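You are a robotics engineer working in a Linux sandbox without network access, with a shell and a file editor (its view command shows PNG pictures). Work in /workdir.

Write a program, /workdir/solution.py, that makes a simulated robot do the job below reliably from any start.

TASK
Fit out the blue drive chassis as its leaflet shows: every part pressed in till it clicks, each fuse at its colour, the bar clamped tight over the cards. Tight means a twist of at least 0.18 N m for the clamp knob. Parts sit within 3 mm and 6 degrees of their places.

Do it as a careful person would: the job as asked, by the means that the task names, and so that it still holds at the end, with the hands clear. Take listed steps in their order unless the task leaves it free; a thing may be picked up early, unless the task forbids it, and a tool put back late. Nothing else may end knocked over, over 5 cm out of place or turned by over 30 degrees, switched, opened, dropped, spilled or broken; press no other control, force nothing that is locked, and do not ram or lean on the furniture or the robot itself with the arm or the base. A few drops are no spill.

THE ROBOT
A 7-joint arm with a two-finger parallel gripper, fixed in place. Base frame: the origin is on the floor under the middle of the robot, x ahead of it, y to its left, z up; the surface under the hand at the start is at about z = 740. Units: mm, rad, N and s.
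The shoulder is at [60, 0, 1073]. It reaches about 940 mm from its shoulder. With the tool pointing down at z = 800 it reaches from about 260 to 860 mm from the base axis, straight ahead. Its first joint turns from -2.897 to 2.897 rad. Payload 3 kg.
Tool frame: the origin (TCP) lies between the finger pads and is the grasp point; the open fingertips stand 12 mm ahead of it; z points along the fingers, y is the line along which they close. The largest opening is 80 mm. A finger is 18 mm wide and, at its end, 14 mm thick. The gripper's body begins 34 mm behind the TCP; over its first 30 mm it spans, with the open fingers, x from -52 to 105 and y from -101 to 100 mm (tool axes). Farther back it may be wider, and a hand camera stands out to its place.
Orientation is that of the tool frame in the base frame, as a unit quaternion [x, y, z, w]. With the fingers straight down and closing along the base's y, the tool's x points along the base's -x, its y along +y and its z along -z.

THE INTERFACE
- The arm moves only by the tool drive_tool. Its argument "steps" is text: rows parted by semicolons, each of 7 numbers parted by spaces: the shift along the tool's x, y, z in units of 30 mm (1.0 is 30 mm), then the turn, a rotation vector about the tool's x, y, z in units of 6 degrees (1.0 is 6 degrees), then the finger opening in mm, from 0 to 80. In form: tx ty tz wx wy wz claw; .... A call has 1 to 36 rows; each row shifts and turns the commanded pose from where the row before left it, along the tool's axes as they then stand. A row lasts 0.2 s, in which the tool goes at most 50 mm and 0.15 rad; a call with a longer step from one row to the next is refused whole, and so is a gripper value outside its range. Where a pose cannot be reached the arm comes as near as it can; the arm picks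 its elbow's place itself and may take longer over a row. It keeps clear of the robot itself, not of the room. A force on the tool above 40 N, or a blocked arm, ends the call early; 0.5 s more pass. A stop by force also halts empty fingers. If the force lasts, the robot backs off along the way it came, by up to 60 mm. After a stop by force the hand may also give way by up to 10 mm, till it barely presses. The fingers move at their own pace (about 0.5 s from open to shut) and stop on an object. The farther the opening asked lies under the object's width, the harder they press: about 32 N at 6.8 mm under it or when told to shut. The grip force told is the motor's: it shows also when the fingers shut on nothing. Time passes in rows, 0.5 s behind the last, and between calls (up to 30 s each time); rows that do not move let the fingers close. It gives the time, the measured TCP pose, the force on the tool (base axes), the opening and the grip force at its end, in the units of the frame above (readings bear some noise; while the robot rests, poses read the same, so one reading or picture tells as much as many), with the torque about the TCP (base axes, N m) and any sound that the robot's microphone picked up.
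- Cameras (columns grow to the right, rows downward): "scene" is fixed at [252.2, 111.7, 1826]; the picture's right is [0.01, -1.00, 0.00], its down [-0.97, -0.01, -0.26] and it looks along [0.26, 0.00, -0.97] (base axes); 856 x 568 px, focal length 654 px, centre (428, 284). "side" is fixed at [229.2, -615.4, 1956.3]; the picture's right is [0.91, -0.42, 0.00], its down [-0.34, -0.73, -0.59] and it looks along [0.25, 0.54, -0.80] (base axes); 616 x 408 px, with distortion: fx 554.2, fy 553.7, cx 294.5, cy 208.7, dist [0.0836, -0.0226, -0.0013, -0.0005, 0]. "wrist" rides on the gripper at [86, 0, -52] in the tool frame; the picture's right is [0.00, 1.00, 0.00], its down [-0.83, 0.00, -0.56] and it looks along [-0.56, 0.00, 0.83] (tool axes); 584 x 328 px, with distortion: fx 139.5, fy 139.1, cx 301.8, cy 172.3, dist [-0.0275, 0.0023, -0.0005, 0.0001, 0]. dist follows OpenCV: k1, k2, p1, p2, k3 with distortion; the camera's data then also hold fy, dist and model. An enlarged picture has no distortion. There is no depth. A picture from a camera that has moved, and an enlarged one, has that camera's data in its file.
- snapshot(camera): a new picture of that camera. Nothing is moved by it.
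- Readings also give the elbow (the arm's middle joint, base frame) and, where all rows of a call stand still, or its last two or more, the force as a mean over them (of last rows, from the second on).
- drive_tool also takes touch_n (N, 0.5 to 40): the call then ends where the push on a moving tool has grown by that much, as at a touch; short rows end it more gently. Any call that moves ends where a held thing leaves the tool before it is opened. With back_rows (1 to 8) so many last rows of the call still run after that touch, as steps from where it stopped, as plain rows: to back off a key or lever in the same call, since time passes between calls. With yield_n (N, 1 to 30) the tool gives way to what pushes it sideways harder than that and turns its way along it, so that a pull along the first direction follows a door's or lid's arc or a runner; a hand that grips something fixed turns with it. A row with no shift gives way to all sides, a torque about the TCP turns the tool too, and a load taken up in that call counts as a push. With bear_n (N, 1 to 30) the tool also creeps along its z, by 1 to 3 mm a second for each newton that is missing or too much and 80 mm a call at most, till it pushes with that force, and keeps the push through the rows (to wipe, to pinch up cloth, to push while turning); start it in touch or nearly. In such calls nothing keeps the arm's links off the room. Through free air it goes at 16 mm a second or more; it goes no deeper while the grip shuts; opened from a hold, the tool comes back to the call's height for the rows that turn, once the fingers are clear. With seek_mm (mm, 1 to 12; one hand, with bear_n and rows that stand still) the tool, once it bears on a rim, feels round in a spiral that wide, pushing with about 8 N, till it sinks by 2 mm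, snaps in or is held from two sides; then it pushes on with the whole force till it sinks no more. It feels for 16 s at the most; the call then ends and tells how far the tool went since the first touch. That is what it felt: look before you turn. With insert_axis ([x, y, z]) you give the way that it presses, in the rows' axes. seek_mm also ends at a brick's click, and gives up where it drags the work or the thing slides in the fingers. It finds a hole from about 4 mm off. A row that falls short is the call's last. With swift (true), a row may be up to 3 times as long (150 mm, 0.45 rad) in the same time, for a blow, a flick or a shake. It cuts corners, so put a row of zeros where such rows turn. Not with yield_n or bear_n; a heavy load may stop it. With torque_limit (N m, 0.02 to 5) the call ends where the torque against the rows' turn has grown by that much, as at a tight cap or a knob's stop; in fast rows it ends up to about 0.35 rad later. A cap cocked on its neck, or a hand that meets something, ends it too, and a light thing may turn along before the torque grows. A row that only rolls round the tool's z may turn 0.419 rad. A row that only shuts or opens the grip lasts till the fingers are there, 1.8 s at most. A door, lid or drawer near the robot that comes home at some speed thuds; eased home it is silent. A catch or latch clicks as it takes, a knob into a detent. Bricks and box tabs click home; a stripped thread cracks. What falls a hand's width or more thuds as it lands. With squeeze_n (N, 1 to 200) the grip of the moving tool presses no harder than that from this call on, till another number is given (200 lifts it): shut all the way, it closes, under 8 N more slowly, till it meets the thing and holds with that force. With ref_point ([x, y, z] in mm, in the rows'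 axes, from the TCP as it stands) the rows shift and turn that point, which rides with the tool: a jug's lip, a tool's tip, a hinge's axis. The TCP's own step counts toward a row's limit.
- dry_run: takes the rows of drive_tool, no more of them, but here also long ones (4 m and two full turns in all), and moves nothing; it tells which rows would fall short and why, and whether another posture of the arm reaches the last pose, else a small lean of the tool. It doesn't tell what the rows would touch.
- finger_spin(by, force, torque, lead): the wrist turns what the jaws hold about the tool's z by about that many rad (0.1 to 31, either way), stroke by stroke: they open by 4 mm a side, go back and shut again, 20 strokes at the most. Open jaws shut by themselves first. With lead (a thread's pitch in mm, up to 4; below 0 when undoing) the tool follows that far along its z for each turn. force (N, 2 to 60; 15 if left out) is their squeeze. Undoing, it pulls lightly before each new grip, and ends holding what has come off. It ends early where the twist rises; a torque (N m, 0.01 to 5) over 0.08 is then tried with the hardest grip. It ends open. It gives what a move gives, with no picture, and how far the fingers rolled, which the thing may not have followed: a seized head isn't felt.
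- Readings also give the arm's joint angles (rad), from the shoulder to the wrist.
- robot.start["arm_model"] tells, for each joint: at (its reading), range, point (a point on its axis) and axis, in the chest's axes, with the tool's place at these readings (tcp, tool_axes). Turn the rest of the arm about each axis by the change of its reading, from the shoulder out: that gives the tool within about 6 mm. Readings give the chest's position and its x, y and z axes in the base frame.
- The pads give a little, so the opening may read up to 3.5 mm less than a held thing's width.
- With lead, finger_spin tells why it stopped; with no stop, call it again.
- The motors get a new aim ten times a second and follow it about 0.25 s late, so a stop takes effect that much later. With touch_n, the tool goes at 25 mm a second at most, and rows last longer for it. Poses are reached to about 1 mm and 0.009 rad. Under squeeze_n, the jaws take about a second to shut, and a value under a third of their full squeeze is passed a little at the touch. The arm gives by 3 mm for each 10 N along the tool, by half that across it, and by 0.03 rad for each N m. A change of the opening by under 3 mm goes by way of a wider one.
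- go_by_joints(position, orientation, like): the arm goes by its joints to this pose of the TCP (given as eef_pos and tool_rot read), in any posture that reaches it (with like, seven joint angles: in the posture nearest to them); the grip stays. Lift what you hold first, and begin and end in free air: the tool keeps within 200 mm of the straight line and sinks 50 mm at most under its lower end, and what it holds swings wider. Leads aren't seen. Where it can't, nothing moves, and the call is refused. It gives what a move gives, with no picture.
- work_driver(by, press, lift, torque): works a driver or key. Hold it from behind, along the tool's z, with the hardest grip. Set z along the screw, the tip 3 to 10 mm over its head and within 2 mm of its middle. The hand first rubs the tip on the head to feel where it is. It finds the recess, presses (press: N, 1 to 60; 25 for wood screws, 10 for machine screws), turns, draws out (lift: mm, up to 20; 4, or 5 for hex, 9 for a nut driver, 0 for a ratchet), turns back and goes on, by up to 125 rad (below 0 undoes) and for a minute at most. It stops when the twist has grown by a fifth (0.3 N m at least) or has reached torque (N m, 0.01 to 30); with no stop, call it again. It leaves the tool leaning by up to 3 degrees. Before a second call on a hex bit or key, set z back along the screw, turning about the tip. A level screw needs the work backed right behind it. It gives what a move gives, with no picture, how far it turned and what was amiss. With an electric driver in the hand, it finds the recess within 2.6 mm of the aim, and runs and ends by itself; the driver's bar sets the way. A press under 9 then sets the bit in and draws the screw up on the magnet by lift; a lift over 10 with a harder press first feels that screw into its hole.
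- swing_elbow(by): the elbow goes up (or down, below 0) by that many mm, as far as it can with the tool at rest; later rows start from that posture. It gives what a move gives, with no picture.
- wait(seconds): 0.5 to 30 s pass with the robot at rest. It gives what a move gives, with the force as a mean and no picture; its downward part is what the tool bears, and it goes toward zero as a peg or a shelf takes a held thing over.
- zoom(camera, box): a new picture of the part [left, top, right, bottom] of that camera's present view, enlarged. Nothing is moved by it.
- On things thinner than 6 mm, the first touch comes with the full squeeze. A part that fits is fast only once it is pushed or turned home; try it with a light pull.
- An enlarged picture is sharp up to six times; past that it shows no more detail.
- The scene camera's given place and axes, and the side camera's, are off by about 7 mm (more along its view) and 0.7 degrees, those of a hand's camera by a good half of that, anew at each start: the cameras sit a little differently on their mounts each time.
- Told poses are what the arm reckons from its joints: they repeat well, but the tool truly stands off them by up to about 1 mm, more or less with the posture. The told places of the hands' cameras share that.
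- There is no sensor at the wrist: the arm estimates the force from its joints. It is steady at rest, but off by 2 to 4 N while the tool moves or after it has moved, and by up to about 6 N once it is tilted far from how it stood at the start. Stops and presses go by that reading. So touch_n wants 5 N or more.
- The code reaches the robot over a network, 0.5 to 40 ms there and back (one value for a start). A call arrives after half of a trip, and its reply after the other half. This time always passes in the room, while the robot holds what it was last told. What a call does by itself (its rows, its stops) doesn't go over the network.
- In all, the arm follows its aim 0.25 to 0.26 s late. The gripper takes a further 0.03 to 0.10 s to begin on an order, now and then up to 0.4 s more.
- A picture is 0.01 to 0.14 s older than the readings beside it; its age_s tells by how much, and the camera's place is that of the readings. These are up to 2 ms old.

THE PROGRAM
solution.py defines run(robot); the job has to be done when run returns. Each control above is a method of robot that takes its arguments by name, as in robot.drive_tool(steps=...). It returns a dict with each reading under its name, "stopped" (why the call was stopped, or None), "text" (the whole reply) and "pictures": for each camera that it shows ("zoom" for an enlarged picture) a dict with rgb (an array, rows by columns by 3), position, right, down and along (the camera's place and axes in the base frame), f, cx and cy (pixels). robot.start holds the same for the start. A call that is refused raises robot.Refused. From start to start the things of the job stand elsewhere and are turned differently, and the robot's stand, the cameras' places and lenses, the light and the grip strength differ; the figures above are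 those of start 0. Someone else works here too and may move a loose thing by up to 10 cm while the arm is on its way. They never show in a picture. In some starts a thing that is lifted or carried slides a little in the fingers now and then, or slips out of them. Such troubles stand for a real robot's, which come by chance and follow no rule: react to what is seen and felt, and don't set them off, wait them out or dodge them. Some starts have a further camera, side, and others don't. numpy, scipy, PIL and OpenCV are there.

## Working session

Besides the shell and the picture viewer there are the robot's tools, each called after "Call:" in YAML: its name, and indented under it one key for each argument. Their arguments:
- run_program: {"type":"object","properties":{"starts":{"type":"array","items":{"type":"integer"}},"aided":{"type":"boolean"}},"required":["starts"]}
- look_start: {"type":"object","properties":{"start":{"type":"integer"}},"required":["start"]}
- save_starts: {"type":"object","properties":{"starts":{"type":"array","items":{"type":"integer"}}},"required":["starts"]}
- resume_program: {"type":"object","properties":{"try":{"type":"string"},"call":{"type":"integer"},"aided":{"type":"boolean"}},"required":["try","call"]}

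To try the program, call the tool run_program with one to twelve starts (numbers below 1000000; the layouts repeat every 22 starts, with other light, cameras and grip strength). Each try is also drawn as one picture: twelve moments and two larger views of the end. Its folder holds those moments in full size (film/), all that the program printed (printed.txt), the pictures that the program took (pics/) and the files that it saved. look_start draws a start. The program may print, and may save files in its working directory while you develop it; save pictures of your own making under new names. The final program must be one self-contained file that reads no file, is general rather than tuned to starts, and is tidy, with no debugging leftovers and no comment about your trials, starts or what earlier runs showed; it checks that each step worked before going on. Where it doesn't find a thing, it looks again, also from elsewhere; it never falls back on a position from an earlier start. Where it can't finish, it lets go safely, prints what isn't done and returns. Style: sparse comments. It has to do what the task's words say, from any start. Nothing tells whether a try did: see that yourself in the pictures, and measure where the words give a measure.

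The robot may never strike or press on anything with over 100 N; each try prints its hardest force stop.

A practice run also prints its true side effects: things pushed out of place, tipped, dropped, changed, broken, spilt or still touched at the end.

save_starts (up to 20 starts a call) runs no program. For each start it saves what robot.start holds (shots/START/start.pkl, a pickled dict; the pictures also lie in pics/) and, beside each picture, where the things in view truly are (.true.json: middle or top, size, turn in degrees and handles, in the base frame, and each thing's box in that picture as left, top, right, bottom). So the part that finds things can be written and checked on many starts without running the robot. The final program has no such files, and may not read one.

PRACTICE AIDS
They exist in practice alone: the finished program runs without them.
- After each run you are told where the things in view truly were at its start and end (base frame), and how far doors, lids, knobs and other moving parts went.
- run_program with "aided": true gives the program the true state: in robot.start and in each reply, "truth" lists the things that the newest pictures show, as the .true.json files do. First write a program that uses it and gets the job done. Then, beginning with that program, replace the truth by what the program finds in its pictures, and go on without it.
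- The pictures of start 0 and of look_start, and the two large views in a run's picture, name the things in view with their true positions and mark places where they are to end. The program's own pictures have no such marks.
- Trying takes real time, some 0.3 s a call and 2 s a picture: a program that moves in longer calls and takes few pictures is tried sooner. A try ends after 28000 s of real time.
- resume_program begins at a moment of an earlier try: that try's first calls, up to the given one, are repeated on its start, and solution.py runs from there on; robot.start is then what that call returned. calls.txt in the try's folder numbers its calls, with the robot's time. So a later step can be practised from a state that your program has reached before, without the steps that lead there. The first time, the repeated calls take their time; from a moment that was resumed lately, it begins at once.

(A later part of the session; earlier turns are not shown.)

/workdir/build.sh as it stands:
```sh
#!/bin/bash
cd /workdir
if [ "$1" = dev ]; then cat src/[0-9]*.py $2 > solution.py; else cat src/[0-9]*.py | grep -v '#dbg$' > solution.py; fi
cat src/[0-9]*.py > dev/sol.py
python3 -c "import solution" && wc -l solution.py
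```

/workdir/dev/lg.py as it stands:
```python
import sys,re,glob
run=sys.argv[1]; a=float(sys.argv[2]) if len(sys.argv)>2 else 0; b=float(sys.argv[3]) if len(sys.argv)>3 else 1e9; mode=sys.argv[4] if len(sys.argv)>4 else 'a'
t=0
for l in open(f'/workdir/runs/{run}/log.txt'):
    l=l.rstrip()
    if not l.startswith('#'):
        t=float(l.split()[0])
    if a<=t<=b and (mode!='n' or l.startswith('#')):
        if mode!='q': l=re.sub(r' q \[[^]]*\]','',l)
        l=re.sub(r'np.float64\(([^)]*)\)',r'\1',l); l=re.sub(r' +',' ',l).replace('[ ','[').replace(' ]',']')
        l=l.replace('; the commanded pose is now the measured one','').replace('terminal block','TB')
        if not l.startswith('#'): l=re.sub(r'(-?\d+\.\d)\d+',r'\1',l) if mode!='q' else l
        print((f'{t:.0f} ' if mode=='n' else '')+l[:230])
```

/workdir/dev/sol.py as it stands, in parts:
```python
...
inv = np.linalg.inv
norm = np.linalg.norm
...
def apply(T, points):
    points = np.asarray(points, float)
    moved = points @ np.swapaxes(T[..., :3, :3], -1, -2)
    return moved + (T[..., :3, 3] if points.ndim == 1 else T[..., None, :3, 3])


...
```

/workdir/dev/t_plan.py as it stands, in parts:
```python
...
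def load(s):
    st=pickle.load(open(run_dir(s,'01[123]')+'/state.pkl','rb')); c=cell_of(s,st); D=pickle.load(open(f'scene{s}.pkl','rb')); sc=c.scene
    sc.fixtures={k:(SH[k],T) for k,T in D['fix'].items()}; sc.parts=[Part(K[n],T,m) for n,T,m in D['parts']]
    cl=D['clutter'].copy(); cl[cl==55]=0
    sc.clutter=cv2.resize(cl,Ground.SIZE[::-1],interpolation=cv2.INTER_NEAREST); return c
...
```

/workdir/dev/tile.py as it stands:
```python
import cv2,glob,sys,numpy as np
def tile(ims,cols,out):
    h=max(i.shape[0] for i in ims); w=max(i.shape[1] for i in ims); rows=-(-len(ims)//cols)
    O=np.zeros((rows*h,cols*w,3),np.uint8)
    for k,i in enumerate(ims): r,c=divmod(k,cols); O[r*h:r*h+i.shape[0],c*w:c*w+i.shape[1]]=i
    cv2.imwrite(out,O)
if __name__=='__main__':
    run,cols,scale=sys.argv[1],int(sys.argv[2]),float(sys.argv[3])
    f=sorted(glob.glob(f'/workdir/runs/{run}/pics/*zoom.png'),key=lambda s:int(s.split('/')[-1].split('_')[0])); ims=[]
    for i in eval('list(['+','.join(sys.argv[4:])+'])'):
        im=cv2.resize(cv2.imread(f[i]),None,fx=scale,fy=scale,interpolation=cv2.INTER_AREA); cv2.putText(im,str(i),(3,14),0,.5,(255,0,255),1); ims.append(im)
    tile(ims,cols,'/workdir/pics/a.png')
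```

Call:
run_program:
  starts: [42]

```text
start 42: the program ran to its end; ended at 62 s after 25 calls; force stops 0; side effects: none; picture: runs/020_start42/film.png
truly, at the start (base frame, mm): retaining bar middle [561.0, 79.0, 756.0], turned -86.0 degrees; main card middle [618.0, 321.0, 788.0], turned -74.0 degrees; axis card middle [602.0, 376.0, 788.0], turned -74.0 degrees; axis card middle [635.0, 261.0, 788.0], turned -74.0 degrees; axis card middle [610.0, 347.0, 788.0], turned -74.0 degrees; axis card middle [627.0, 290.0, 788.0], turned -74.0 degrees; yellow fuse middle [540.0, -195.0, 744.0], turned 22.0 degrees; green fuse middle [610.0, -236.0, 763.0], turned -90.0 degrees; orange fuse middle [610.0, -92.0, 744.0], turned -170.0 degrees; relay middle [728.0, -97.0, 762.0], turned -49.0 degrees; relay middle [582.0, -296.0, 758.0], turned -151.0 degrees; terminal block middle [469.0, -194.0, 754.0], turned 88.0 degrees; terminal block middle [869.0, -197.0, 754.0], turned -50.0 degrees; terminal block middle [755.0, -298.0, 746.0], turned 116.0 degrees; terminal block middle [698.0, -297.0, 754.0], turned 174.0 degrees; clamp knob middle [755.0, 296.0, 748.0], turned 146.0 degrees
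truly, at the end (base frame, mm): retaining bar middle [561.0, 79.0, 756.0], turned -86.0 degrees; main card middle [618.0, 321.0, 788.0], turned -74.0 degrees; axis card middle [602.0, 376.0, 788.0], turned -74.0 degrees; axis card middle [635.0, 261.0, 788.0], turned -74.0 degrees; axis card middle [610.0, 347.0, 788.0], turned -74.0 degrees; axis card middle [627.0, 290.0, 788.0], turned -74.0 degrees; yellow fuse middle [540.0, -195.0, 744.0], turned 22.0 degrees; green fuse middle [610.0, -236.0, 763.0], turned -90.0 degrees; orange fuse middle [610.0, -92.0, 744.0], turned -170.0 degrees; relay middle [728.0, -97.0, 762.0], turned -49.0 degrees; relay middle [582.0, -296.0, 758.0], turned -151.0 degrees; terminal block middle [469.0, -194.0, 754.0], turned 88.0 degrees; terminal block middle [869.0, -197.0, 754.0], turned -50.0 degrees; terminal block middle [755.0, -298.0, 746.0], turned 116.0 degrees; terminal block middle [698.0, -297.0, 754.0], turned 174.0 degrees; clamp knob middle [755.0, 296.0, 748.0], turned 146.0 degrees
 1
# mirrored
31.8 [-140.2    0.2  290.5] tilt [-0.16 -0.  ] yaw 90.2 err [-0.2  0.2  0.5] F [0.3, 1.0, -1.0] Tz 0.06 w 80.0 0.1 q [-2.082, 0.086, 2.241, 2.236, -0.084, 0.962, -1.363] 
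32.6 [-140.2    0.1  290.5] tilt [-0.16 -0.  ] yaw 90.2 err [-0.13  0.03  0.32] F [0.2, 1.1, -1.1] Tz 0.08 w 80.0 0.0 q [-2.082, 0.086, 2.241, 2.236, -0.084, 0.96, -1.363] out of reach, approached as far as the arm can: row 1
37.0 [-140.3    0.2  289.9] tilt [ 0.   -0.16] yaw 90.2 err [-0.23  0.13 -0.27] F [0.9, -0.4, -0.7] Tz -0.01 w 80.0 0.1 q [0.133, -0.052, 0.014, 2.239, 0.0, 0.953, -1.426] 
39.4 [-240.8 -190.   150.3] tilt [ 0.   -0.16] yaw 90.2 err [-0.8  0.   0.3] F [0.8, -0.6, -0.7] Tz 0.19 w 80.0 0.0 q [-0.063, -0.028, -0.213, 2.649, -0.01, 0.517, -1.84] 
# arrived
44.4 [-139.8    0.1  289.9] tilt [-0.16 -0.04] yaw -59.9 err [ 0.2  0.1 -0.1] F [0.4, -0.1, -0.8] Tz 0.05 w 80.0 0.1 q [0.023, -0.052, 0.122, 2.238, 0.003, 0.955, 1.189] 
48.9 [-120.2   -0.1  270.4] tilt [-0.11 -0.2 ] yaw -59.7 err [ 19.73  -0.13 -19.57] F [0.5, 0.3, -1.0] Tz 0.1 w 80.0 0.1 q [-2.117, -0.044, 2.253, 2.194, 0.04, 0.918, 1.155] 
# now travel
51.0 [-199.8  200.2  160.1] tilt [-0.21 -0.14] yaw -59.7 err [0.2 0.2 0.1] F [0.5, -0.4, -0.2] Tz 0.11 w 80.0 0.1 q [-1.862, -0.265, 2.419, 2.293, 0.278, 0.665, 1.398] 
51.9 [-199.8  200.1  160.2] tilt [-0.11 -0.2 ] yaw -59.7 err [0.13 0.03 0.17] F [0.5, 0.0, 0.0] Tz 0.08 w 80.0 0.0 q [-1.862, -0.265, 2.419, 2.293, 0.278, 0.665, 1.398] out of reach, approached as far as the arm can: row 1
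# mirrored
54.0 [-139.7   -0.8  290.9] tilt [-0.11 -0.2 ] yaw -59.9 err [ 0.3 -0.8  0.9] F [0.9, -0.4, -0.2] Tz 0.13 w 80.0 0.0 q [-2.021, 0.094, 2.18, 2.236, -0.098, 0.96, 1.262] 
54.8 [-139.8   -0.5  290.7] tilt [-0.16 -0.04] yaw -59.8 err [ 0.1  -0.22  0.38] F [1.0, -0.6, -0.2] Tz 0.12 w 80.0 0.0 q [-2.021, 0.094, 2.18, 2.236, -0.098, 0.96, 1.262] out of reach, approached as far as the arm can: row 1
59.1 [-140.2   -0.5  289.8] tilt [-0.06 -0.1 ] yaw -59.8 err [-0.31 -0.22 -0.52] F [0.0, 0.7, -1.1] Tz 0.04 w 80.0 0.1 q [-0.117, -0.054, 0.26, 2.238, 0.014, 0.956, 1.18] 
61.2 [-200.2  200.2  159.7] tilt [-0.06 -0.1 ] yaw -59.8 err [-0.2  0.2 -0.3] F [0.0, 0.6, -0.6] Tz 0.12 w 80.0 0.0 q [0.131, 0.218, 0.414, 2.299, -0.148, 0.649, 1.7] 
62.0 [-200.1  200.   159.8] tilt [-0.06 -0.1 ] yaw -59.8 err [-0.03 -0.07 -0.1 ] F [0.2, 1.0, -0.4] Tz 0.12 w 80.0 0.0 q [0.131, 0.216, 0.414, 2.299, -0.147, 0.649, 1.698] out of reach, approached as far as the arm can: row 1
# arrived
```

```bash
cd /workdir; grep -H -E "no longer|slipped" runs/*/printed.txt | cut -c1-140 | head -40
```

```text
runs/014_start0/printed.txt:642 s: the terminal block slipped out of the fingers
runs/015_start2/printed.txt:620 s: the axis card is no longer where it was
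runs/015_start2/printed.txt:621 s: the axis card is no longer where it was
runs/015_start2/printed.txt:623 s: the axis card is no longer where it was
runs/015_start2/printed.txt:624 s: the axis card is no longer where it was
runs/015_start2/printed.txt:626 s: the axis card is no longer where it was
runs/015_start2/printed.txt:628 s: the axis card is no longer where it was
runs/015_start2/printed.txt:635 s: the axis card is no longer where it was
runs/015_start6/printed.txt:701 s: the orange fuse is no longer where it was
runs/015_start8/printed.txt:2745 s: the yellow fuse is no longer where it was
runs/015_start8/printed.txt:3100 s: the orange fuse is no longer where it was
runs/015_start8/printed.txt:3207 s: the orange fuse slipped out of the fingers
runs/015_start8/printed.txt:3873 s: the knob slipped out of the fingers
runs/019_start27/printed.txt:At 361 s the axis card slipped out of the fingers.
runs/019_start34/printed.txt:At 387 s the yellow fuse slipped out of the fingers.
runs/019_start34/printed.txt:At 528 s the green fuse slipped out of the fingers.
runs/019_start42/printed.txt:At 506 s the orange fuse slipped out of the fingers.
runs/019_start42/printed.txt:At 986 s the terminal block slipped out of the fingers.
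runs/019_start42/printed.txt:At 1502 s the knob slipped out of the fingers.
runs/019_start42/printed.txt:At 1527 s the knob slipped out of the fingers.
runs/019_start42/printed.txt:At 1550 s the knob slipped out of the fingers.
runs/019_start42/printed.txt:At 1578 s the knob slipped out of the fingers.
runs/019_start42/printed.txt:At 1663 s the knob slipped out of the fingers.
runs/019_start42/printed.txt:At 1723 s the knob slipped out of the fingers.
runs/019_start42/printed.txt:At 1826 s the knob slipped out of the fingers.
runs/019_start42/printed.txt:At 1848 s the knob slipped out of the fingers.
runs/019_start42/printed.txt:At 2115 s the knob slipped out of the fingers.
```

```bash
cd /workdir/dev; ls ../shots/27 ../shots/27/pics; cat > t_moved.py <<'E'
from off import *
import re,sys,os
for d in sorted(glob.glob('/workdir/runs/01[3-9]*')):
    n=int(d.split('start')[1])
    if not os.path.exists(d+'/state.pkl') or not os.path.exists(d+'/log.txt'): continue
    st=pickle.load(open(d+'/state.pkl','rb'))
    tr={}
    for f in glob.glob(f'/workdir/shots/{n if n<40 else n%22}/**/*scene*.true.json',recursive=True):
        j=json.load(open(f)); j=j if isinstance(j,list) else j.get('things',j)
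        tr=[(t['name'],apply(inv(st['frame']),t['centre'])) for t in j if 'centre' in t]
    out=[]; seen=0
    for l in open(d+'/log.txt'):
        if l.startswith('# plan'): break
        m=re.match(r'# found ([a-z ]+) \[([^]]*)\]',l)
        if m:
            p=np.array([float(v) for v in m.group(2).split()]); seen+=1
            c=[norm((q-p)[:2]) for name,q in tr if m.group(1).split()[-1] in name]
            if c and min(c)>8: out.append((m.group(1),p.round(),round(min(c))))
    print(d[-12:],seen,len(tr),out)
E
python3 t_moved.py
```

```text
../shots/27:
pics
start.pkl

../shots/27/pics:
000_scene.json
000_scene.png
000_scene.true.json
000_side.json
000_side.png
000_side.true.json
000_wrist.json
000_wrist.png
000_wrist.true.json
/013_start10 0 16 []
/013_start11 0 16 []
/013_start13 0 16 []
/013_start14 0 16 []
/013_start15 0 16 []
/013_start16 0 16 []
/013_start17 0 16 []
/013_start18 0 16 []
/013_start19 0 16 []
/013_start21 0 16 []
s/014_start0 17 16 [('knob', array([-156.,  170.,   11.]), 157)]
/015_start10 17 16 [('knob', array([ 79., 219.,  11.]), 110)]
s/015_start2 17 16 [('knob', array([-176.,  134.,   11.]), 105)]
s/015_start6 17 16 [('knob', array([-200.,   89.,   11.]), 369)]
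s/015_start8 17 16 [('knob', array([ 27., 192.,  12.]), 56)]
s/016_start9 9 16 [('knob', array([-240.,   72.,   10.]), 159)]
s/018_start1 17 16 [('knob', array([-211.,  219.,   11.]), 83)]
s/018_start9 17 16 [('knob', array([-240.,   72.,   10.]), 158)]
/019_start27 17 16 [('knob', array([-199.,   31.,   10.]), 87)]
/019_start34 17 16 [('knob', array([-67., 186.,  11.]), 143)]
/019_start42 17 16 [('knob', array([ 11., 293.,  11.]), 80)]
```

```bash
cd /workdir; python3 dev/lg.py 015_start6 690 780 n | cut -c1-170 | head -20; python3 dev/lg.py 015_start2 0 700 n | grep -E "sight|found .* card|TROUBLE|plan|DONE" | cut -c1-170 | head -60
```

```text
691 # pressed -0.25 True
692 # seated 125 [-0.06 0.24 0.54 0.08 -0.07 -0.1] 68 0.92
692 # DONE green fuse 103.89
692 # plan orange fuse [-86.75 -225.59 27.64] cost 0.05 home True tilt 4.07 opening 20.9 [0.61 0. -3.78]
701 # sight 126 orange fuse [-2.76 -4.56 0.03 0.23 0.04 0.02] 77 0.25
701 # TROUBLE the orange fuse is no longer where it was
710 # confirm orange fuse [-86.75 -225.59 27.64] -0.43
710 # examine [-86.75 -225.59 27.64] [('orange fuse', -0.31, 0.2)] [127, 128, 129]
720 # spots orange [[-72, -253, 27], [-57, -244, 22], [-57, -262, 23], [-87, -244, 27]]
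720 # examine [-71.75 -252.59 26.52] [('orange fuse', 0.78, 0.17)] [127, 128, 129]
720 # found orange fuse [-70.66 -251.21 21.81] up [-0.01 -1. -0.02] yaw -175.84 merit 0.78
720 # plan orange fuse [-70.66 -251.21 21.81] cost 21.77 home False tilt 31.19 opening 40.8 [-0. -11.39 -6.48]
726 # sight 134 orange fuse [-0.23 -0.18 -1.34 0.61 0.2 -0.2] 96 0.95
731 # in hand 135 orange fuse [0.28 -0.03 0.07 0.01 0.07 0.01] merit 0.7 moved 0.33
731 # deliver 12.6 False [-16.63 -292.62 39.05] 9.05 50.74
739 # in hand 136 orange fuse [0.21 -0.05 -0.08 -0.01 0.48 0.01] merit 0.67 moved 0.41
741 # set down 0.32
749 # confirm orange fuse [-16.81 -294.43 28.01] 0.11
749 # examine [-16.81 -294.43 28.01] [('orange fuse', 0.86, 0.31)] [137, 139, 138]
749 # found orange fuse [-17.94 -297.58 27.57] up [0.01 -0.01 1.] yaw -4.62 merit 0.86
61 # found axis card [-48.06 217.01 80.65] up [0. 0.03 1.] yaw -12.51 merit 0.64
61 # found axis card [-41.64 246.19 80.52] up [-0. 0.04 1.] yaw -12.44 merit 0.71
61 # found main card [-34.9 276.19 80.48] up [-0. 0.03 1.] yaw -12.39 merit 0.76
61 # found axis card [-28.63 304.91 80.51] up [-0. 0.04 1.] yaw -12.29 merit 0.71
61 # found axis card [-22.36 334.21 80.46] up [-0. 0.04 1.] yaw -12.29 merit 0.71
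178 # plan main card [-34.9 276.19 80.48] cost 6.57 home True tilt 11.68 opening 52.0 [-0. -1.22 -2.26]
186 # sight 48 main card [0.34 -0.1 0.3 -0.58 0.01 0.05] 206 0.89
213 # DONE main card 42.37
213 # plan axis card [-48.06 217.01 80.65] cost 4.43 home True tilt 0.0 opening 16.39 [-0. 0. -1.15]
223 # sight 52 axis card [0.48 -0.58 -0.03 0.37 0.43 0.11] 158 0.93
266 # found axis card [-240.01 197.05 11.46] up [-0. 1. 0.01] yaw 10.97 merit 0.85
266 # plan axis card [-41.64 246.19 80.52] cost 1.36 home True tilt 5.42 opening 23.8 [-0.61 0. -2.18]
274 # sight 64 axis card [-0.12 -0.31 0. 0.04 -0.34 0.03] 156 0.89
298 # DONE axis card 55.56
298 # plan axis card [-28.63 304.91 80.51] cost 13.71 home False tilt 22.5 opening 52.0 [-0. -2.39 -2.57]
306 # sight 68 axis card [-0.18 -0.44 0.21 -0.37 -0.09 -0.21] 270 0.87
334 # found axis card [-47.65 215.85 80.3] up [-0. 0.06 1.] yaw -12.38 merit 0.86
334 # plan axis card [-47.65 215.85 80.3] cost 0.71 home True tilt 0.0 opening 24.83 [-0. 0. -1.15]
340 # sight 75 axis card [0.29 -0.52 -0.01 -0.2 0.69 0.08] 157 0.96
403 # found axis card [20.26 -0.93 93.53] up [0.62 0.01 0.78] yaw -1.03 merit 0.79
403 # plan axis card [20.26 -0.93 93.53] cost 1.85 home True tilt 38.35 opening 19.8 [-0. 0. -2.15]
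411 # sight 82 axis card [-0.26 0.19 0.06 0.01 0.47 0.01] 147 0.92
449 # DONE axis card 73.87
449 # plan axis card [-22.36 334.21 80.46] cost 15.26 home False tilt 32.24 opening 52.0 [-0. -4. -2.22]
454 # sight 86 axis card [0.74 -0.76 -0.01 -0.3 -0.03 -0.15] 262 0.88
494 # found axis card [-48.27 215.76 80.15] up [-0. 0.06 1.] yaw -12.38 merit 0.78
494 # plan axis card [-48.27 215.76 80.15] cost 0.68 home True tilt 0.0 opening 24.81 [-0. 0. -1.15]
504 # sight 94 axis card [0.22 -0.34 0.02 -0.09 -0.3 0.08] 160 0.96
539 # DONE axis card 86.76
539 # plan axis card [-240.01 197.05 11.46] cost 25.7 home False tilt 39.63 opening 48.87 [0. 9.99 -8.6]
546 # sight 100 axis card [-0.68 -0.06 0.15 0.21 -0.06 -0.04] 144 0.83
570 # TROUBLE no free way to a place
593 # found axis card [-198.26 242.54 10.95] up [-0. 1. -0.] yaw 112.1 merit 0.86
593 # plan axis card [-198.26 242.54 10.95] cost 34.47 home False tilt 5.21 opening 52.0 [0. 2.64 -4.9]
597 # sight 111 axis card [-0.06 -0.02 -0.16 0.15 -0.1 0.14] 153 0.98
616 # found axis card [-198.54 270.01 11.2] up [0. 1. -0.] yaw 60.77 merit 0.85
616 # plan axis card [-198.54 270.01 11.2] cost 16.02 home False tilt 40.28 opening 52.0 [0. 6.13 -4.01]
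620 # sight 117 axis card [-1.49 0.04 6.54 -0. -0.03 0.] 154 0.01
620 # TROUBLE the axis card is no longer where it was
620 # found axis card [-198.5 270.01 10.93] up [0. 1. -0.01] yaw 60.77 merit 0.85
620 # plan axis card [-198.5 270.01 10.93] cost 20.03 home False tilt 40.38 opening 52.0 [0. 6.13 -4.01]
621 # sight 118 axis card [-2.17 0.05 6.44 0. 0.05 -0.] 152 0.01
621 # TROUBLE the axis card is no longer where it was
621 # found axis card [-198.5 270.01 10.92] up [0. 1. -0.01] yaw 60.77 merit 0.85
621 # plan axis card [-198.5 270.01 10.92] cost 24.03 home False tilt 40.38 opening 52.0 [0. 6.13 -4.01]
623 # sight 119 axis card [-2.17 0.05 6.38 0. -0.01 0.] 152 0.01
623 # TROUBLE the axis card is no longer where it was
623 # found axis card [-198.5 270.01 10.92] up [0. 1. -0.01] yaw 60.77 merit 0.85
623 # plan axis card [-198.5 270.01 10.92] cost 28.03 home False tilt 40.38 opening 52.0 [0. 6.13 -4.01]
624 # sight 120 axis card [-2.17 0.05 6.43 0. 0.06 -0.] 152 0.01
624 # TROUBLE the axis card is no longer where it was
624 # found axis card [-198.5 270.01 10.92] up [0. 1. -0.01] yaw 60.77 merit 0.85
624 # plan axis card [-198.5 270.01 10.92] cost 32.03 home False tilt 40.39 opening 52.0 [0. 6.13 -4.01]
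626 # sight 121 axis card [-2.17 0.05 6.39 0. -0.01 0.] 152 0.01
626 # TROUBLE the axis card is no longer where it was
626 # found axis card [-198.5 270.01 10.91] up [0. 1. -0.01] yaw 60.77 merit 0.85
626 # plan axis card [-198.5 270.01 10.91] cost 34.48 home False tilt 5.39 opening 52.0 [0. 2.64 -4.9]
628 # sight 122 axis card [3.02 0.01 2.32 -0. 0. -0.] 158 0.0
628 # TROUBLE the axis card is no longer where it was
628 # found axis card [-198.5 270.01 10.92] up [0. 1. -0.01] yaw 60.77 merit 0.85
```

```bash
cd /workdir; ./build.sh dev
```

```text
2411 solution.py
```

Call:
run_program:
  starts: [22,25,26]

```text
start 22: the program ran to its end; ended at 1409 s after 914 calls; force stops 0; side effects: none; picture: runs/021_start22/film.png
truly, at the start (base frame, mm): retaining bar middle [558.0, 133.0, 756.0], turned -96.0 degrees; main card middle [720.0, 391.0, 788.0], turned -114.0 degrees; axis card middle [743.0, 443.0, 788.0], turned -114.0 degrees; axis card middle [694.0, 333.0, 788.0], turned -114.0 degrees; axis card middle [731.0, 415.0, 788.0], turned -114.0 degrees; axis card middle [706.0, 361.0, 788.0], turned -114.0 degrees; yellow fuse middle [610.0, -140.0, 763.0], turned -90.0 degrees; green fuse middle [674.0, -254.0, 744.0], turned 109.0 degrees; orange fuse middle [610.0, -94.0, 763.0], turned -90.0 degrees; relay middle [439.0, 80.0, 758.0], turned 102.0 degrees; relay middle [826.0, -104.0, 754.0], turned 121.0 degrees; terminal block middle [845.0, -182.0, 754.0], turned 106.0 degrees; terminal block middle [502.0, 15.0, 754.0], turned 109.0 degrees; terminal block middle [485.0, -82.0, 754.0], turned 175.0 degrees; terminal block middle [527.0, -48.0, 754.0], turned 180.0 degrees; clamp knob middle [533.0, 450.0, 748.0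], turned -83.0 degrees
truly, at the end (base frame, mm): retaining bar middle [750.0, 124.0, 844.0], turned -90.0 degrees; main card middle [751.0, 189.0, 797.0], turned -90.0 degrees; axis card middle [750.0, 58.0, 797.0], turned -90.0 degrees; axis card middle [750.0, 123.0, 797.0], turned -90.0 degrees; axis card middle [751.0, 91.0, 797.0], turned -90.0 degrees; axis card middle [750.0, 155.0, 797.0], turned -90.0 degrees; yellow fuse middle [652.0, 250.0, 770.0], turned 90.0 degrees; green fuse middle [652.0, 223.0, 770.0], turned 90.0 degrees; orange fuse middle [653.0, 196.0, 769.0], turned -90.0 degrees; relay middle [653.0, 158.0, 771.0], turned 90.0 degrees; relay middle [653.0, 113.0, 772.0], turned -90.0 degrees; terminal block middle [652.0, 23.0, 768.0], turned 90.0 degrees; terminal block middle [652.0, -4.0, 768.0], turned 90.0 degrees; terminal block middle [652.0, 77.0, 768.0], turned 90.0 degrees; terminal block middle [652.0, 50.0, 768.0], turned -90.0 degrees; clamp knob middle [750.0, 13.0, 856.0], turned -60.0 degrees
At 1148 s the knob is no longer where it was.
The chassis is fitted out.
cpu 145 MB 1871

start 25: the program ran to its end; ended at 1983 s after 1408 calls; force stops 0; side effects: none; picture: runs/021_start25/film.png
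truly, at the start (base frame, mm): retaining bar middle [567.0, 56.0, 756.0], turned -91.0 degrees; main card middle [646.0, 331.0, 788.0], turned -78.0 degrees; axis card middle [634.0, 387.0, 788.0], turned -78.0 degrees; axis card middle [659.0, 270.0, 788.0], turned -78.0 degrees; axis card middle [640.0, 358.0, 788.0], turned -78.0 degrees; axis card middle [652.0, 299.0, 788.0], turned -78.0 degrees; yellow fuse middle [610.0, -190.0, 763.0], turned -90.0 degrees; green fuse middle [632.0, -294.0, 744.0], turned 103.0 degrees; orange fuse middle [648.0, -94.0, 744.0], turned 171.0 degrees; relay middle [842.0, -320.0, 758.0], turned 115.0 degrees; relay middle [722.0, -319.0, 758.0], turned -12.0 degrees; terminal block middle [500.0, 128.0, 754.0], turned -121.0 degrees; terminal block middle [479.0, 26.0, 754.0], turned 175.0 degrees; terminal block middle [824.0, -177.0, 754.0], turned -178.0 degrees; terminal block middle [437.0, 44.0, 754.0], turned 91.0 degrees; clamp knob middle [841.0, 385.0, 748.0], turned -13.0 degrees
truly, at the end (base frame, mm): retaining bar middle [750.0, 76.0, 844.0], turned -90.0 degrees; main card middle [750.0, 140.0, 797.0], turned -90.0 degrees; axis card middle [751.0, 9.0, 797.0], turned -90.0 degrees; axis card middle [750.0, 73.0, 797.0], turned -90.0 degrees; axis card middle [750.0, 41.0, 797.0], turned -90.0 degrees; axis card middle [750.0, 105.0, 797.0], turned -90.0 degrees; yellow fuse middle [652.0, 200.0, 770.0], turned -90.0 degrees; green fuse middle [652.0, 173.0, 770.0], turned -90.0 degrees; orange fuse middle [685.0, -169.0, 761.0], turned 63.0 degrees; relay middle [653.0, 64.0, 772.0], turned -90.0 degrees; relay middle [653.0, 109.0, 772.0], turned -90.0 degrees; terminal block middle [652.0, -27.0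, 768.0], turned 90.0 degrees; terminal block middle [652.0, 0.0, 768.0], turned -90.0 degrees; terminal block middle [652.0, -54.0, 768.0], turned -90.0 degrees; terminal block middle [652.0, 27.0, 768.0], turned -90.0 degrees; clamp knob middle [841.0, 385.0, 748.0], turned -13.0 degrees
At 728 s the orange fuse is no longer where it was.
Not fitted: orange fuse, knob.
cpu 204 MB 1895

start 26: the program ran to its end; ended at 1419 s after 880 calls; force stops 0; side effects: none; picture: runs/021_start26/film.png
truly, at the start (base frame, mm): retaining bar middle [537.0, 170.0, 756.0], turned -94.0 degrees; main card middle [732.0, 389.0, 788.0], turned -119.0 degrees; axis card middle [760.0, 439.0, 788.0], turned -119.0 degrees; axis card middle [702.0, 334.0, 788.0], turned -119.0 degrees; axis card middle [745.0, 413.0, 788.0], turned -119.0 degrees; axis card middle [716.0, 360.0, 788.0], turned -119.0 degrees; yellow fuse middle [610.0, -140.0, 763.0], turned -90.0 degrees; green fuse middle [610.0, -186.0, 763.0], turned -90.0 degrees; orange fuse middle [550.0, -35.0, 744.0], turned 151.0 degrees; relay middle [586.0, -265.0, 758.0], turned 16.0 degrees; relay middle [486.0, -191.0, 758.0], turned -116.0 degrees; terminal block middle [768.0, -250.0, 754.0], turned 137.0 degrees; terminal block middle [742.0, -45.0, 755.0], turned 108.0 degrees; terminal block middle [646.0, -44.0, 754.0], turned -1.0 degrees; terminal block middle [449.0, 66.0, 754.0], turned -54.0 degrees; clamp knob middle [604.0, 441.0, 748.0], turned 80.0 degrees
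truly, at the end (base frame, mm): retaining bar middle [749.0, 125.0, 844.0], turned 90.0 degrees; main card middle [750.0, 189.0, 797.0], turned -90.0 degrees; axis card middle [751.0, 58.0, 797.0], turned -90.0 degrees; axis card middle [750.0, 122.0, 797.0], turned -89.0 degrees; axis card middle [751.0, 91.0, 797.0], turned -90.0 degrees; axis card middle [750.0, 155.0, 797.0], turned -90.0 degrees; yellow fuse middle [653.0, 250.0, 770.0], turned 90.0 degrees; green fuse middle [653.0, 223.0, 769.0], turned 90.0 degrees; orange fuse middle [653.0, 196.0, 769.0], turned -90.0 degrees; relay middle [652.0, 158.0, 772.0], turned -90.0 degrees; relay middle [653.0, 113.0, 772.0], turned -90.0 degrees; terminal block middle [652.0, 50.0, 768.0], turned 89.0 degrees; terminal block middle [652.0, -4.0, 768.0], turned -90.0 degrees; terminal block middle [652.0, 23.0, 768.0], turned -90.0 degrees; terminal block middle [652.0, 77.0, 768.0], turned -90.0 degrees; clamp knob middle [750.0, 237.0, 856.0], turned 114.0 degrees
At 479 s the orange fuse did not sit in the fingers as expected.
The chassis is fitted out.
cpu 148 MB 1899
```

```bash
cd /workdir; python3 dev/lg.py 021_start25 560 1230 n | cut -c1-190 | grep -v -E "chassis \[|TB|relay"
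```

```text
562 # in hand 91 orange fuse [-1.35 -0.11 -1.61 0. -0.2 0.] merit 0.57 moved 2.16
562 # deliver 12.43 False [-22.95 -203.64 38.82] 13.23 26.31
569 # in hand 92 orange fuse [0.26 -0.01 0.31 0.05 -0.02 -0.04] merit 0.87 moved 0.42
582 # confirm orange fuse [-22.78 -206.25 36.97] -0.38
582 # examine [-22.78 -206.25 36.97] [('orange fuse', 0.09, 0.65)] [93, 95, 94]
593 # spots orange [[-26, -173, 12], [-11, -182, 12], [-11, -164, 7], [-26, -191, 25], [-41, -182, 15]]
593 # examine [-25.78 -173.25 12.37] [('orange fuse', 0.63, 0.09)] [93, 95, 94]
593 # found orange fuse [-23.1 -174.56 4.71] up [0.02 1. 0.04] yaw -3.96 merit 0.63
593 # plan orange fuse [-23.1 -174.56 4.71] cost 37.28 home False tilt 3.02 opening 36.8 [0. 9.14 -11.96]
602 # sight 100 orange fuse [-1.39 0.02 -0.43 0.02 0.09 -0.27] 61 0.91
608 # in hand 101 orange fuse [0.16 -0.05 -1.06 -0.1 -1.37 0.07] merit 0.79 moved 1.53
608 # deliver 32.5 False [-230.74 -194.65 6.67] 84.0 2.47
618 # in hand 102 orange fuse [-0.16 -0.08 -0.17 -0.07 1.15 0.03] merit 0.86 moved 0.46
637 # confirm orange fuse [-240.4 -199.99 6.47] 0.79
637 # found orange fuse [-241.63 -202.22 4.8] up [-0. 1. 0.01] yaw 120.08 merit 0.79
637 # plan orange fuse [-241.63 -202.22 4.8] cost 24.02 home False tilt 44.65 opening 40.8 [0. 11.31 -5.09]
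641 # sight 106 orange fuse [1.04 0.05 -0.33 -0.06 0.12 -0.03] 98 0.98
647 # in hand 107 orange fuse [0.84 -0.15 -0.86 0.08 -6.14 -0.05] merit 0.63 moved 2.52
647 # deliver 11.6 False [-22.95 -205.11 38.79] 9.23 29.59
653 # in hand 108 orange fuse [-0.08 0.01 0.06 0.05 -0.08 -0.03] merit 0.86 moved 0.14
666 # confirm orange fuse [-22.64 -207.48 36.85] -0.21
666 # examine [-22.64 -207.48 36.85] [('orange fuse', 0.79, 0.24)] [109, 111, 110]
666 # found orange fuse [-22.76 -196.35 21.79] up [-0.01 1. 0.03] yaw -179.57 merit 0.79
666 # plan orange fuse [-22.76 -196.35 21.79] cost 35.76 home False tilt 2.0 opening 40.8 [0. 9. -12.75]
670 # sight 112 orange fuse [0.93 -0.1 -0.25 0.39 -0.1 0.08] 126 0.78
675 # in hand 113 orange fuse [-0.31 -0.19 -1.25 -0.05 1.37 -0.02] merit 0.74 moved 1.72
675 # deliver 34.09 False [-229.48 -300. 4.35] 102.0 10.5
681 # in hand 114 orange fuse [-0.23 0.04 0.13 -0.04 1.39 0.04] merit 0.83 moved 0.48
695 # confirm orange fuse [-239.59 -299.6 7.96] 0.81
695 # found orange fuse [-237.66 -300.71 4.86] up [-0.01 1. 0.01] yaw 89.9 merit 0.81
695 # plan orange fuse [-237.66 -300.71 4.86] cost 24.12 home False tilt 44.51 opening 40.8 [0. 11.31 -5.09]
700 # sight 118 orange fuse [0.66 0. -0.12 -0.05 0.21 -0.04] 98 0.89
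705 # in hand 119 orange fuse [0.81 -0.16 -0.54 0.05 -6.34 -0.04] merit 0.64 moved 2.29
705 # deliver 11.6 False [-22.95 -205.11 38.79] 9.23 29.41
712 # in hand 120 orange fuse [-0.04 -0.01 0.01 0.03 0.26 -0.02] merit 0.86 moved 0.09
724 # confirm orange fuse [-23.36 -207.16 36.88] -0.39
724 # examine [-23.36 -207.16 36.88] [('orange fuse', 0.8, 0.22)] [121, 123, 122]
724 # found orange fuse [-20.7 -192.96 21.74] up [0.01 -1. 0.04] yaw -5.57 merit 0.8
724 # plan orange fuse [-20.7 -192.96 21.74] cost 35.75 home False tilt 2.2 opening 40.8 [-0. -9. -12.75]
728 # sight 124 orange fuse [-0.34 0.02 -0.26 0. -0.04 -0.07] 126 0.18
728 # TROUBLE the orange fuse is no longer where it was
734 # confirm orange fuse [-20.7 -192.96 21.74] -0.82
734 # examine [-20.7 -192.96 21.74] [('orange fuse', 0.3, 0.46)] [125, 127, 126]
760 # spots orange [[-30, -286, 25], [-21, -271, 28], [-12, -286, 21], [-30, -304, 19], [-39, -271, 36], [-45, -295, 21]]
765 # examine [-29.7 -285.96 24.74] [('orange fuse', 0.78, 0.25)] [138, 131, 139]
765 # found orange fuse [-28.64 -285.05 21.47] up [-0. -1. -0.04] yaw 36.63 merit 0.78
765 # plan orange fuse [-28.64 -285.05 21.47] cost 24.23 home False tilt 30.0 opening 40.83 [-0. -11.39 -6.48]
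770 # sight 140 orange fuse [0.88 0.21 0.51 0.59 0.54 0.04] 82 0.95
776 # in hand 141 orange fuse [0.09 0.06 0.21 0.05 0.28 -0.04] merit 0.84 moved 0.37
776 # deliver 14.05 False [-22.98 -241.64 38.97] 13.23 46.75
782 # in hand 142 orange fuse [0.49 -0.04 -0.08 0.01 -0.03 -0.01] merit 0.91 moved 0.49
796 # confirm orange fuse [-22.5 -244.28 36.04] 0.08
796 # examine [-22.5 -244.28 36.04] [('orange fuse', 0.82, 0.26)] [143, 145, 144]
796 # found orange fuse [-21.31 -239.09 21.22] up [0.01 -1. 0.] yaw 0.85 merit 0.82
796 # plan orange fuse [-21.31 -239.09 21.22] cost 28.5 home False tilt 44.98 opening 40.8 [-0. -12.02 -4.39]
803 # sight 146 orange fuse [-1.31 -0.02 0.03 -0.01 0.16 -0.02] 98 0.84
808 # in hand 147 orange fuse [-1.31 0.03 -1.8 -0.12 -1.06 0.09] merit 0.6 moved 2.58
808 # deliver 13.84 False [-22.95 -203.64 38.82] 13.23 30.86
814 # in hand 148 orange fuse [0.16 -0.06 0.23 -0.05 -0.46 0.03] merit 0.81 moved 0.32
828 # confirm orange fuse [-22.74 -206.61 36.85] 0.07
828 # examine [-22.74 -206.61 36.85] [('orange fuse', 0.81, 0.21)] [149, 151, 150]
828 # found orange fuse [-24.38 -200.69 21.66] up [0.01 -1. 0.03] yaw 11.48 merit 0.81
828 # plan orange fuse [-24.38 -200.69 21.66] cost 35.78 home False tilt 1.8 opening 40.8 [-0. -9. -10.75]
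832 # sight 152 orange fuse [-0.75 0.14 0.24 -0.37 0.17 0.04] 126 0.77
837 # in hand 153 orange fuse [-0.12 0.11 -0.69 -0.04 0.68 0.08] merit 0.78 moved 0.96
837 # deliver 32.15 False [-229.31 -300. 4.43] 96.0 5.27
842 # in hand 154 orange fuse [0.06 -0.02 0.43 -0.14 -0.29 0.13] merit 0.75 moved 0.57
859 # confirm orange fuse [-240.01 -300.04 5.99] 0.79
859 # found orange fuse [-238.68 -301.03 4.62] up [0.01 -1. 0.01] yaw -91.07 merit 0.79
859 # plan orange fuse [-238.68 -301.03 4.62] cost 25.63 home False tilt 49.41 opening 40.8 [-0. -11.02 -6.95]
864 # sight 158 orange fuse [-0.77 -0.01 -0.13 0. -0.21 -0.03] 98 0.86
869 # in hand 159 orange fuse [-0.33 -0.1 -0.48 -0. 0.63 -0.] merit 0.65 moved 0.58
869 # deliver 12.48 False [-22.95 -203.64 38.82] 13.23 27.49
876 # in hand 160 orange fuse [-0.21 -0.03 -0.17 -0.01 -0.75 -0.01] merit 0.85 moved 0.56
890 # confirm orange fuse [-23.01 -206.29 36.94] 0.18
890 # examine [-23.01 -206.29 36.94] [('orange fuse', 0.83, 0.23)] [161, 163, 162]
890 # found orange fuse [-23.04 -202.7 21.78] up [-0.01 1. 0.03] yaw 176.66 merit 0.83
890 # plan orange fuse [-23.04 -202.7 21.78] cost 36.1 home False tilt 2.17 opening 40.8 [0. 9. -12.75]
900 # sight 164 orange fuse [-0.88 -0.05 0.41 0.21 0.36 0.4] 108 0.87
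906 # in hand 165 orange fuse [0.34 0.08 1.06 0.11 -1.12 -0.06] merit 0.78 moved 1.35
906 # deliver 31.88 False [-230.69 -294.62 4.45] 90.0 1.46
908 # in hand 166 orange fuse [-0.15 0.05 -0.25 0.18 1.02 -0.08] merit 0.8 moved 0.53
926 # confirm orange fuse [-239.89 -299.97 4.49] 0.8
926 # found orange fuse [-238.31 -300.8 4.55] up [-0.01 1. 0.] yaw 120.19 merit 0.8
926 # plan orange fuse [-238.31 -300.8 4.55] cost 24.08 home False tilt 44.86 opening 40.8 [0. 11.31 -5.09]
929 # sight 170 orange fuse [1.27 0.03 -0.13 -0.06 0.16 -0.04] 98 0.98
934 # in hand 171 orange fuse [0.99 -0.14 -0.98 0.1 -6.06 -0.1] merit 0.65 moved 2.6
934 # deliver 11.6 False [-22.95 -205.11 38.79] 9.23 29.55
941 # in hand 172 orange fuse [-0.06 -0.01 -0.06 0.01 0.26 -0.01] merit 0.85 moved 0.13
956 # confirm orange fuse [-22.49 -207.08 36.94] -0.32
956 # examine [-22.49 -207.08 36.94] [('orange fuse', 0.77, 0.22)] [173, 175, 174]
956 # found orange fuse [-25.5 -193.29 21.34] up [0.02 -1. 0.03] yaw 6.49 merit 0.77
956 # plan orange fuse [-25.5 -193.29 21.34] cost 35.86 home False tilt 2.23 opening 40.8 [-0. -9. -8.75]
960 # sight 176 orange fuse [-1.11 -0.04 0.22 -0.21 0.08 0.12] 124 0.78
965 # in hand 177 orange fuse [-0.17 0.04 -0.79 -0.01 0.42 0.02] merit 0.79 moved 0.97
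965 # deliver 35.85 False [-240. -210.52 8.82] 78.0 12.63
975 # in hand 178 orange fuse [-0.21 -0.05 0.19 -0.17 0.61 0.11] merit 0.75 moved 0.36
991 # confirm orange fuse [-239.86 -199.81 7.4] 0.17
991 # examine [-239.86 -199.81 7.4] [('orange fuse', 0.79, 0.24)] [179, 180, 181]
991 # found orange fuse [-241.07 -203.34 4.34] up [0.01 1. -0.] yaw 0.54 merit 0.79
1004 # deliver 0.0 True [-56.5 33. 49.] 0.0 0.26
1017 # pushed to 1.19 True
1033 # deliver 9.5 False [-220. -300. 35.5] 0.0 24.77
1072 # deliver 0.0 True [-56.5 -12. 49.] 0.0 0.34
1084 # pushed to 2.05 False
1089 # sought to -0.24 True
1108 # deliver -1.52 True [-56.5 -48. 42.] 0.0 1.14
1119 # pushed to 6.8 False
1125 # pressed -0.34 True
1143 # deliver 0.05 True [-56.5 -102. 42.] 0.0 5.53
1154 # pushed to 6.68 False
1160 # pressed -0.28 True
1174 # deliver 9.0 False [-250. 90. 28.] 0.0 0.22
1209 # deliver -2.7 True [-56.5 -75. 42.] 0.0 0.69
1222 # pushed to 7.53 False
1227 # pressed -0.43 True
```

```bash
cd /workdir; python3 dev/lg.py 021_start25 0 230 n | grep -E "knob|spots dark" | cut -c1-190;  python3 dev/lg.py 021_start25 1230 2000 n | cut -c1-190 | grep -v -E "chassis \[" | tail -32; echo;  python3 dev/lg.py 021_start22 1130 1200 n | cut -c1-190
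```

```text
148 # spots dark [[129, 308, 14], [-204, 236, 16], [129, -391, 19], [21, -388, 21], [-63, 167, 21], [-135, -457, 14], [6, -397, 22], [-57, -442, 22], [132, -409, 18]]
166 # examine [129. 308. 14.24] [('relay', -0.11, 0.0), ('knob', 0.83, 0.35)] [40, 42, 41]
166 # found knob [131.88 310.13 11.06] up [0. 0. 1.] yaw 41.11 merit 0.83
177 # examine [-204. 236. 15.77] [('relay', -0.09, 0.02), ('knob', 0.86, 0.35)] [43, 44, 45]
177 # found knob [-205.1 237.23 11.13] up [-0.01 -0. 1.] yaw 38.96 merit 0.86
193 # examine [129. -391. 18.74] [('relay', 0.91, 0.08), ('knob', 0.36, 0.04)] [47, 46, 48]
200 # examine [21. -388. 20.95] [('relay', 0.96, 0.1), ('knob', 0.13, 0.04)] [49, 50, 24]
1712 # plan bar [-141.09 -19.36 14.42] cost 0.98 home True tilt 0.82 opening 32 [-0. 0. 4.]
1718 # sight 296 bar [0.49 1.15 0.1 0.01 -0.43 0.2] 150 0.76
1724 # deliver 0.0 True [41.5 0. 108.4] 0.0 0.22
1732 # pushed to 1.79 False
1734 # seen 299 bar [-0.01 1.05 -0.45 0.05 0.31 0.01] 0.75
1734 # DONE bar 196.0
1734 # plan knob [-205.1 237.23 11.13] cost 0.01 home True tilt 0.33 opening 39.6 [-0. 0. -4.]
1745 # sight 300 knob [-0.76 -0.83 0.11 0.11 -0.09 0.] 82 0.97
1751 # in hand 301 knob [0.16 -0.01 0.14 0. -0.62 -0.01] merit 0.74 moved 0.36
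1751 # deliver -0.08 True [41.5 112.2 125.3] 0.0 0.37
1761 # in hand 302 knob [0.15 -0.01 -0.11 0.02 0.3 -0.] merit 0.79 moved 0.27
1767 # pushed to 5.03 False
1770 # seen 303 knob [-0.25 1.03 5.5 -0.05 -0.06 0.02] 0.87
1770 # stroke plan 0 156 96 0.42
1785 # stroke [28.6, 28.6, 28.6] [-0.17, -0.11, -0.05] None
1797 # stroke [26.5, 26.5, 26.5] [0.04, -0.15, 0.14] None
1810 # stroke [28.6, 28.6, 28.6] [-0.07, -0.2, -0.09] None
1823 # stroke [26.6, 26.6, 26.6] [0.25, -0.22, -0.06] None
1835 # stroke [28.6, 28.6, 28.6] [-0.03, -0.22, -0.02] None
1848 # stroke [26.8, 26.6, 26.5] [0.24, -0.16, -0.04] None
1861 # stroke [28.4, 28.4, 28.4] [0.03, -0.17, -0.07] None
1874 # stroke [26.5, 26.5, 26.5] [0.13, -0.07, 0.03] None
1886 # stroke [28.4, 28.4, 28.4] [0.02, 0.22, -0.18] None
1898 # stroke [26.5, 26.5, 26.5] [0.19, -0.31, 0.0] None
1910 # stroke [28.3, 28.3, 28.3] [-0.03, -0.47, -0.2] None
1923 # stroke [26.5, 26.5, 26.5] [-0.15, -0.47, 0.01] None
1936 # stroke [28.3, 28.4, 28.3] [-0.14, -0.26, -0.14] None
1948 # stroke [26.5, 26.5, 26.6] [-0.02, -0.52, 0.26] None
1961 # stroke [27.4, 28.6, 27.7] [0.11, -0.02, -0.21] None
1974 # stroke [27.0, 28.6, 27.8] [0.31, -0.16, -0.17] None
1976 # seen 304 knob [0.28 0.33 -0.57 0.06 -0.13 -0.05] 0.69
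1976 # DONE knob 200.32

1136 # stroke [27.4, 28.4, 27.5] [-0.43, -0.13, -0.21] None
1138 # seen 133 knob [0.27 0.13 -0.08 0.15 -0.05 -0.06] 0.68
1138 # DONE knob 136.39
1138 # plan knob [-175.79 324.08 11.46] cost 0.81 home True tilt 4.87 opening 39.6 [-1.34 -4.12 -2.36]
1148 # sight 134 knob [1.62 1.79 0. 0. -0.02 0.01] 82 0.1
1148 # TROUBLE the knob is no longer where it was
1155 # confirm knob [-175.79 324.08 11.46] -0.37
1155 # examine [-175.79 324.08 11.46] [('knob', -0.29, 0.02)] [135, 136, 137]
1167 # spots dark [[-212, 360, 16], [-212, 378, 17], [-227, 369, 17], [-29, 195, 20], [-197, 369, 11], [-203, 345, 15]]
1172 # examine [-211.79 360.08 16.48] [('relay', 0.01, 0.02), ('knob', 0.84, 0.38)] [142, 143, 136]
1172 # found knob [-212.86 362.88 11.57] up [0. -0. 1.] yaw 6.09 merit 0.84
1172 # plan knob [-212.86 362.88 11.57] cost 7.38 home True tilt 4.96 opening 33.6 [2.12 -6.51 3.44]
1179 # sight 144 knob [0.73 0.03 -0.02 0.09 0.1 0.03] 82 0.94
1185 # in hand 145 knob [-0.01 -0.13 -0.24 0.15 -0.05 0.03] merit 0.83 moved 0.32
1185 # deliver 0.15 True [41.5 -112.2 125.3] 0.0 4.8
1191 # in hand 146 knob [0.04 -0.01 -0.04 0. 0.05 0.01] merit 0.82 moved 0.08
1191 # chassis [-0.1 0.11 -0.02 0.01 0. -0.] 0.76
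1198 # pushed to 5.44 False
```

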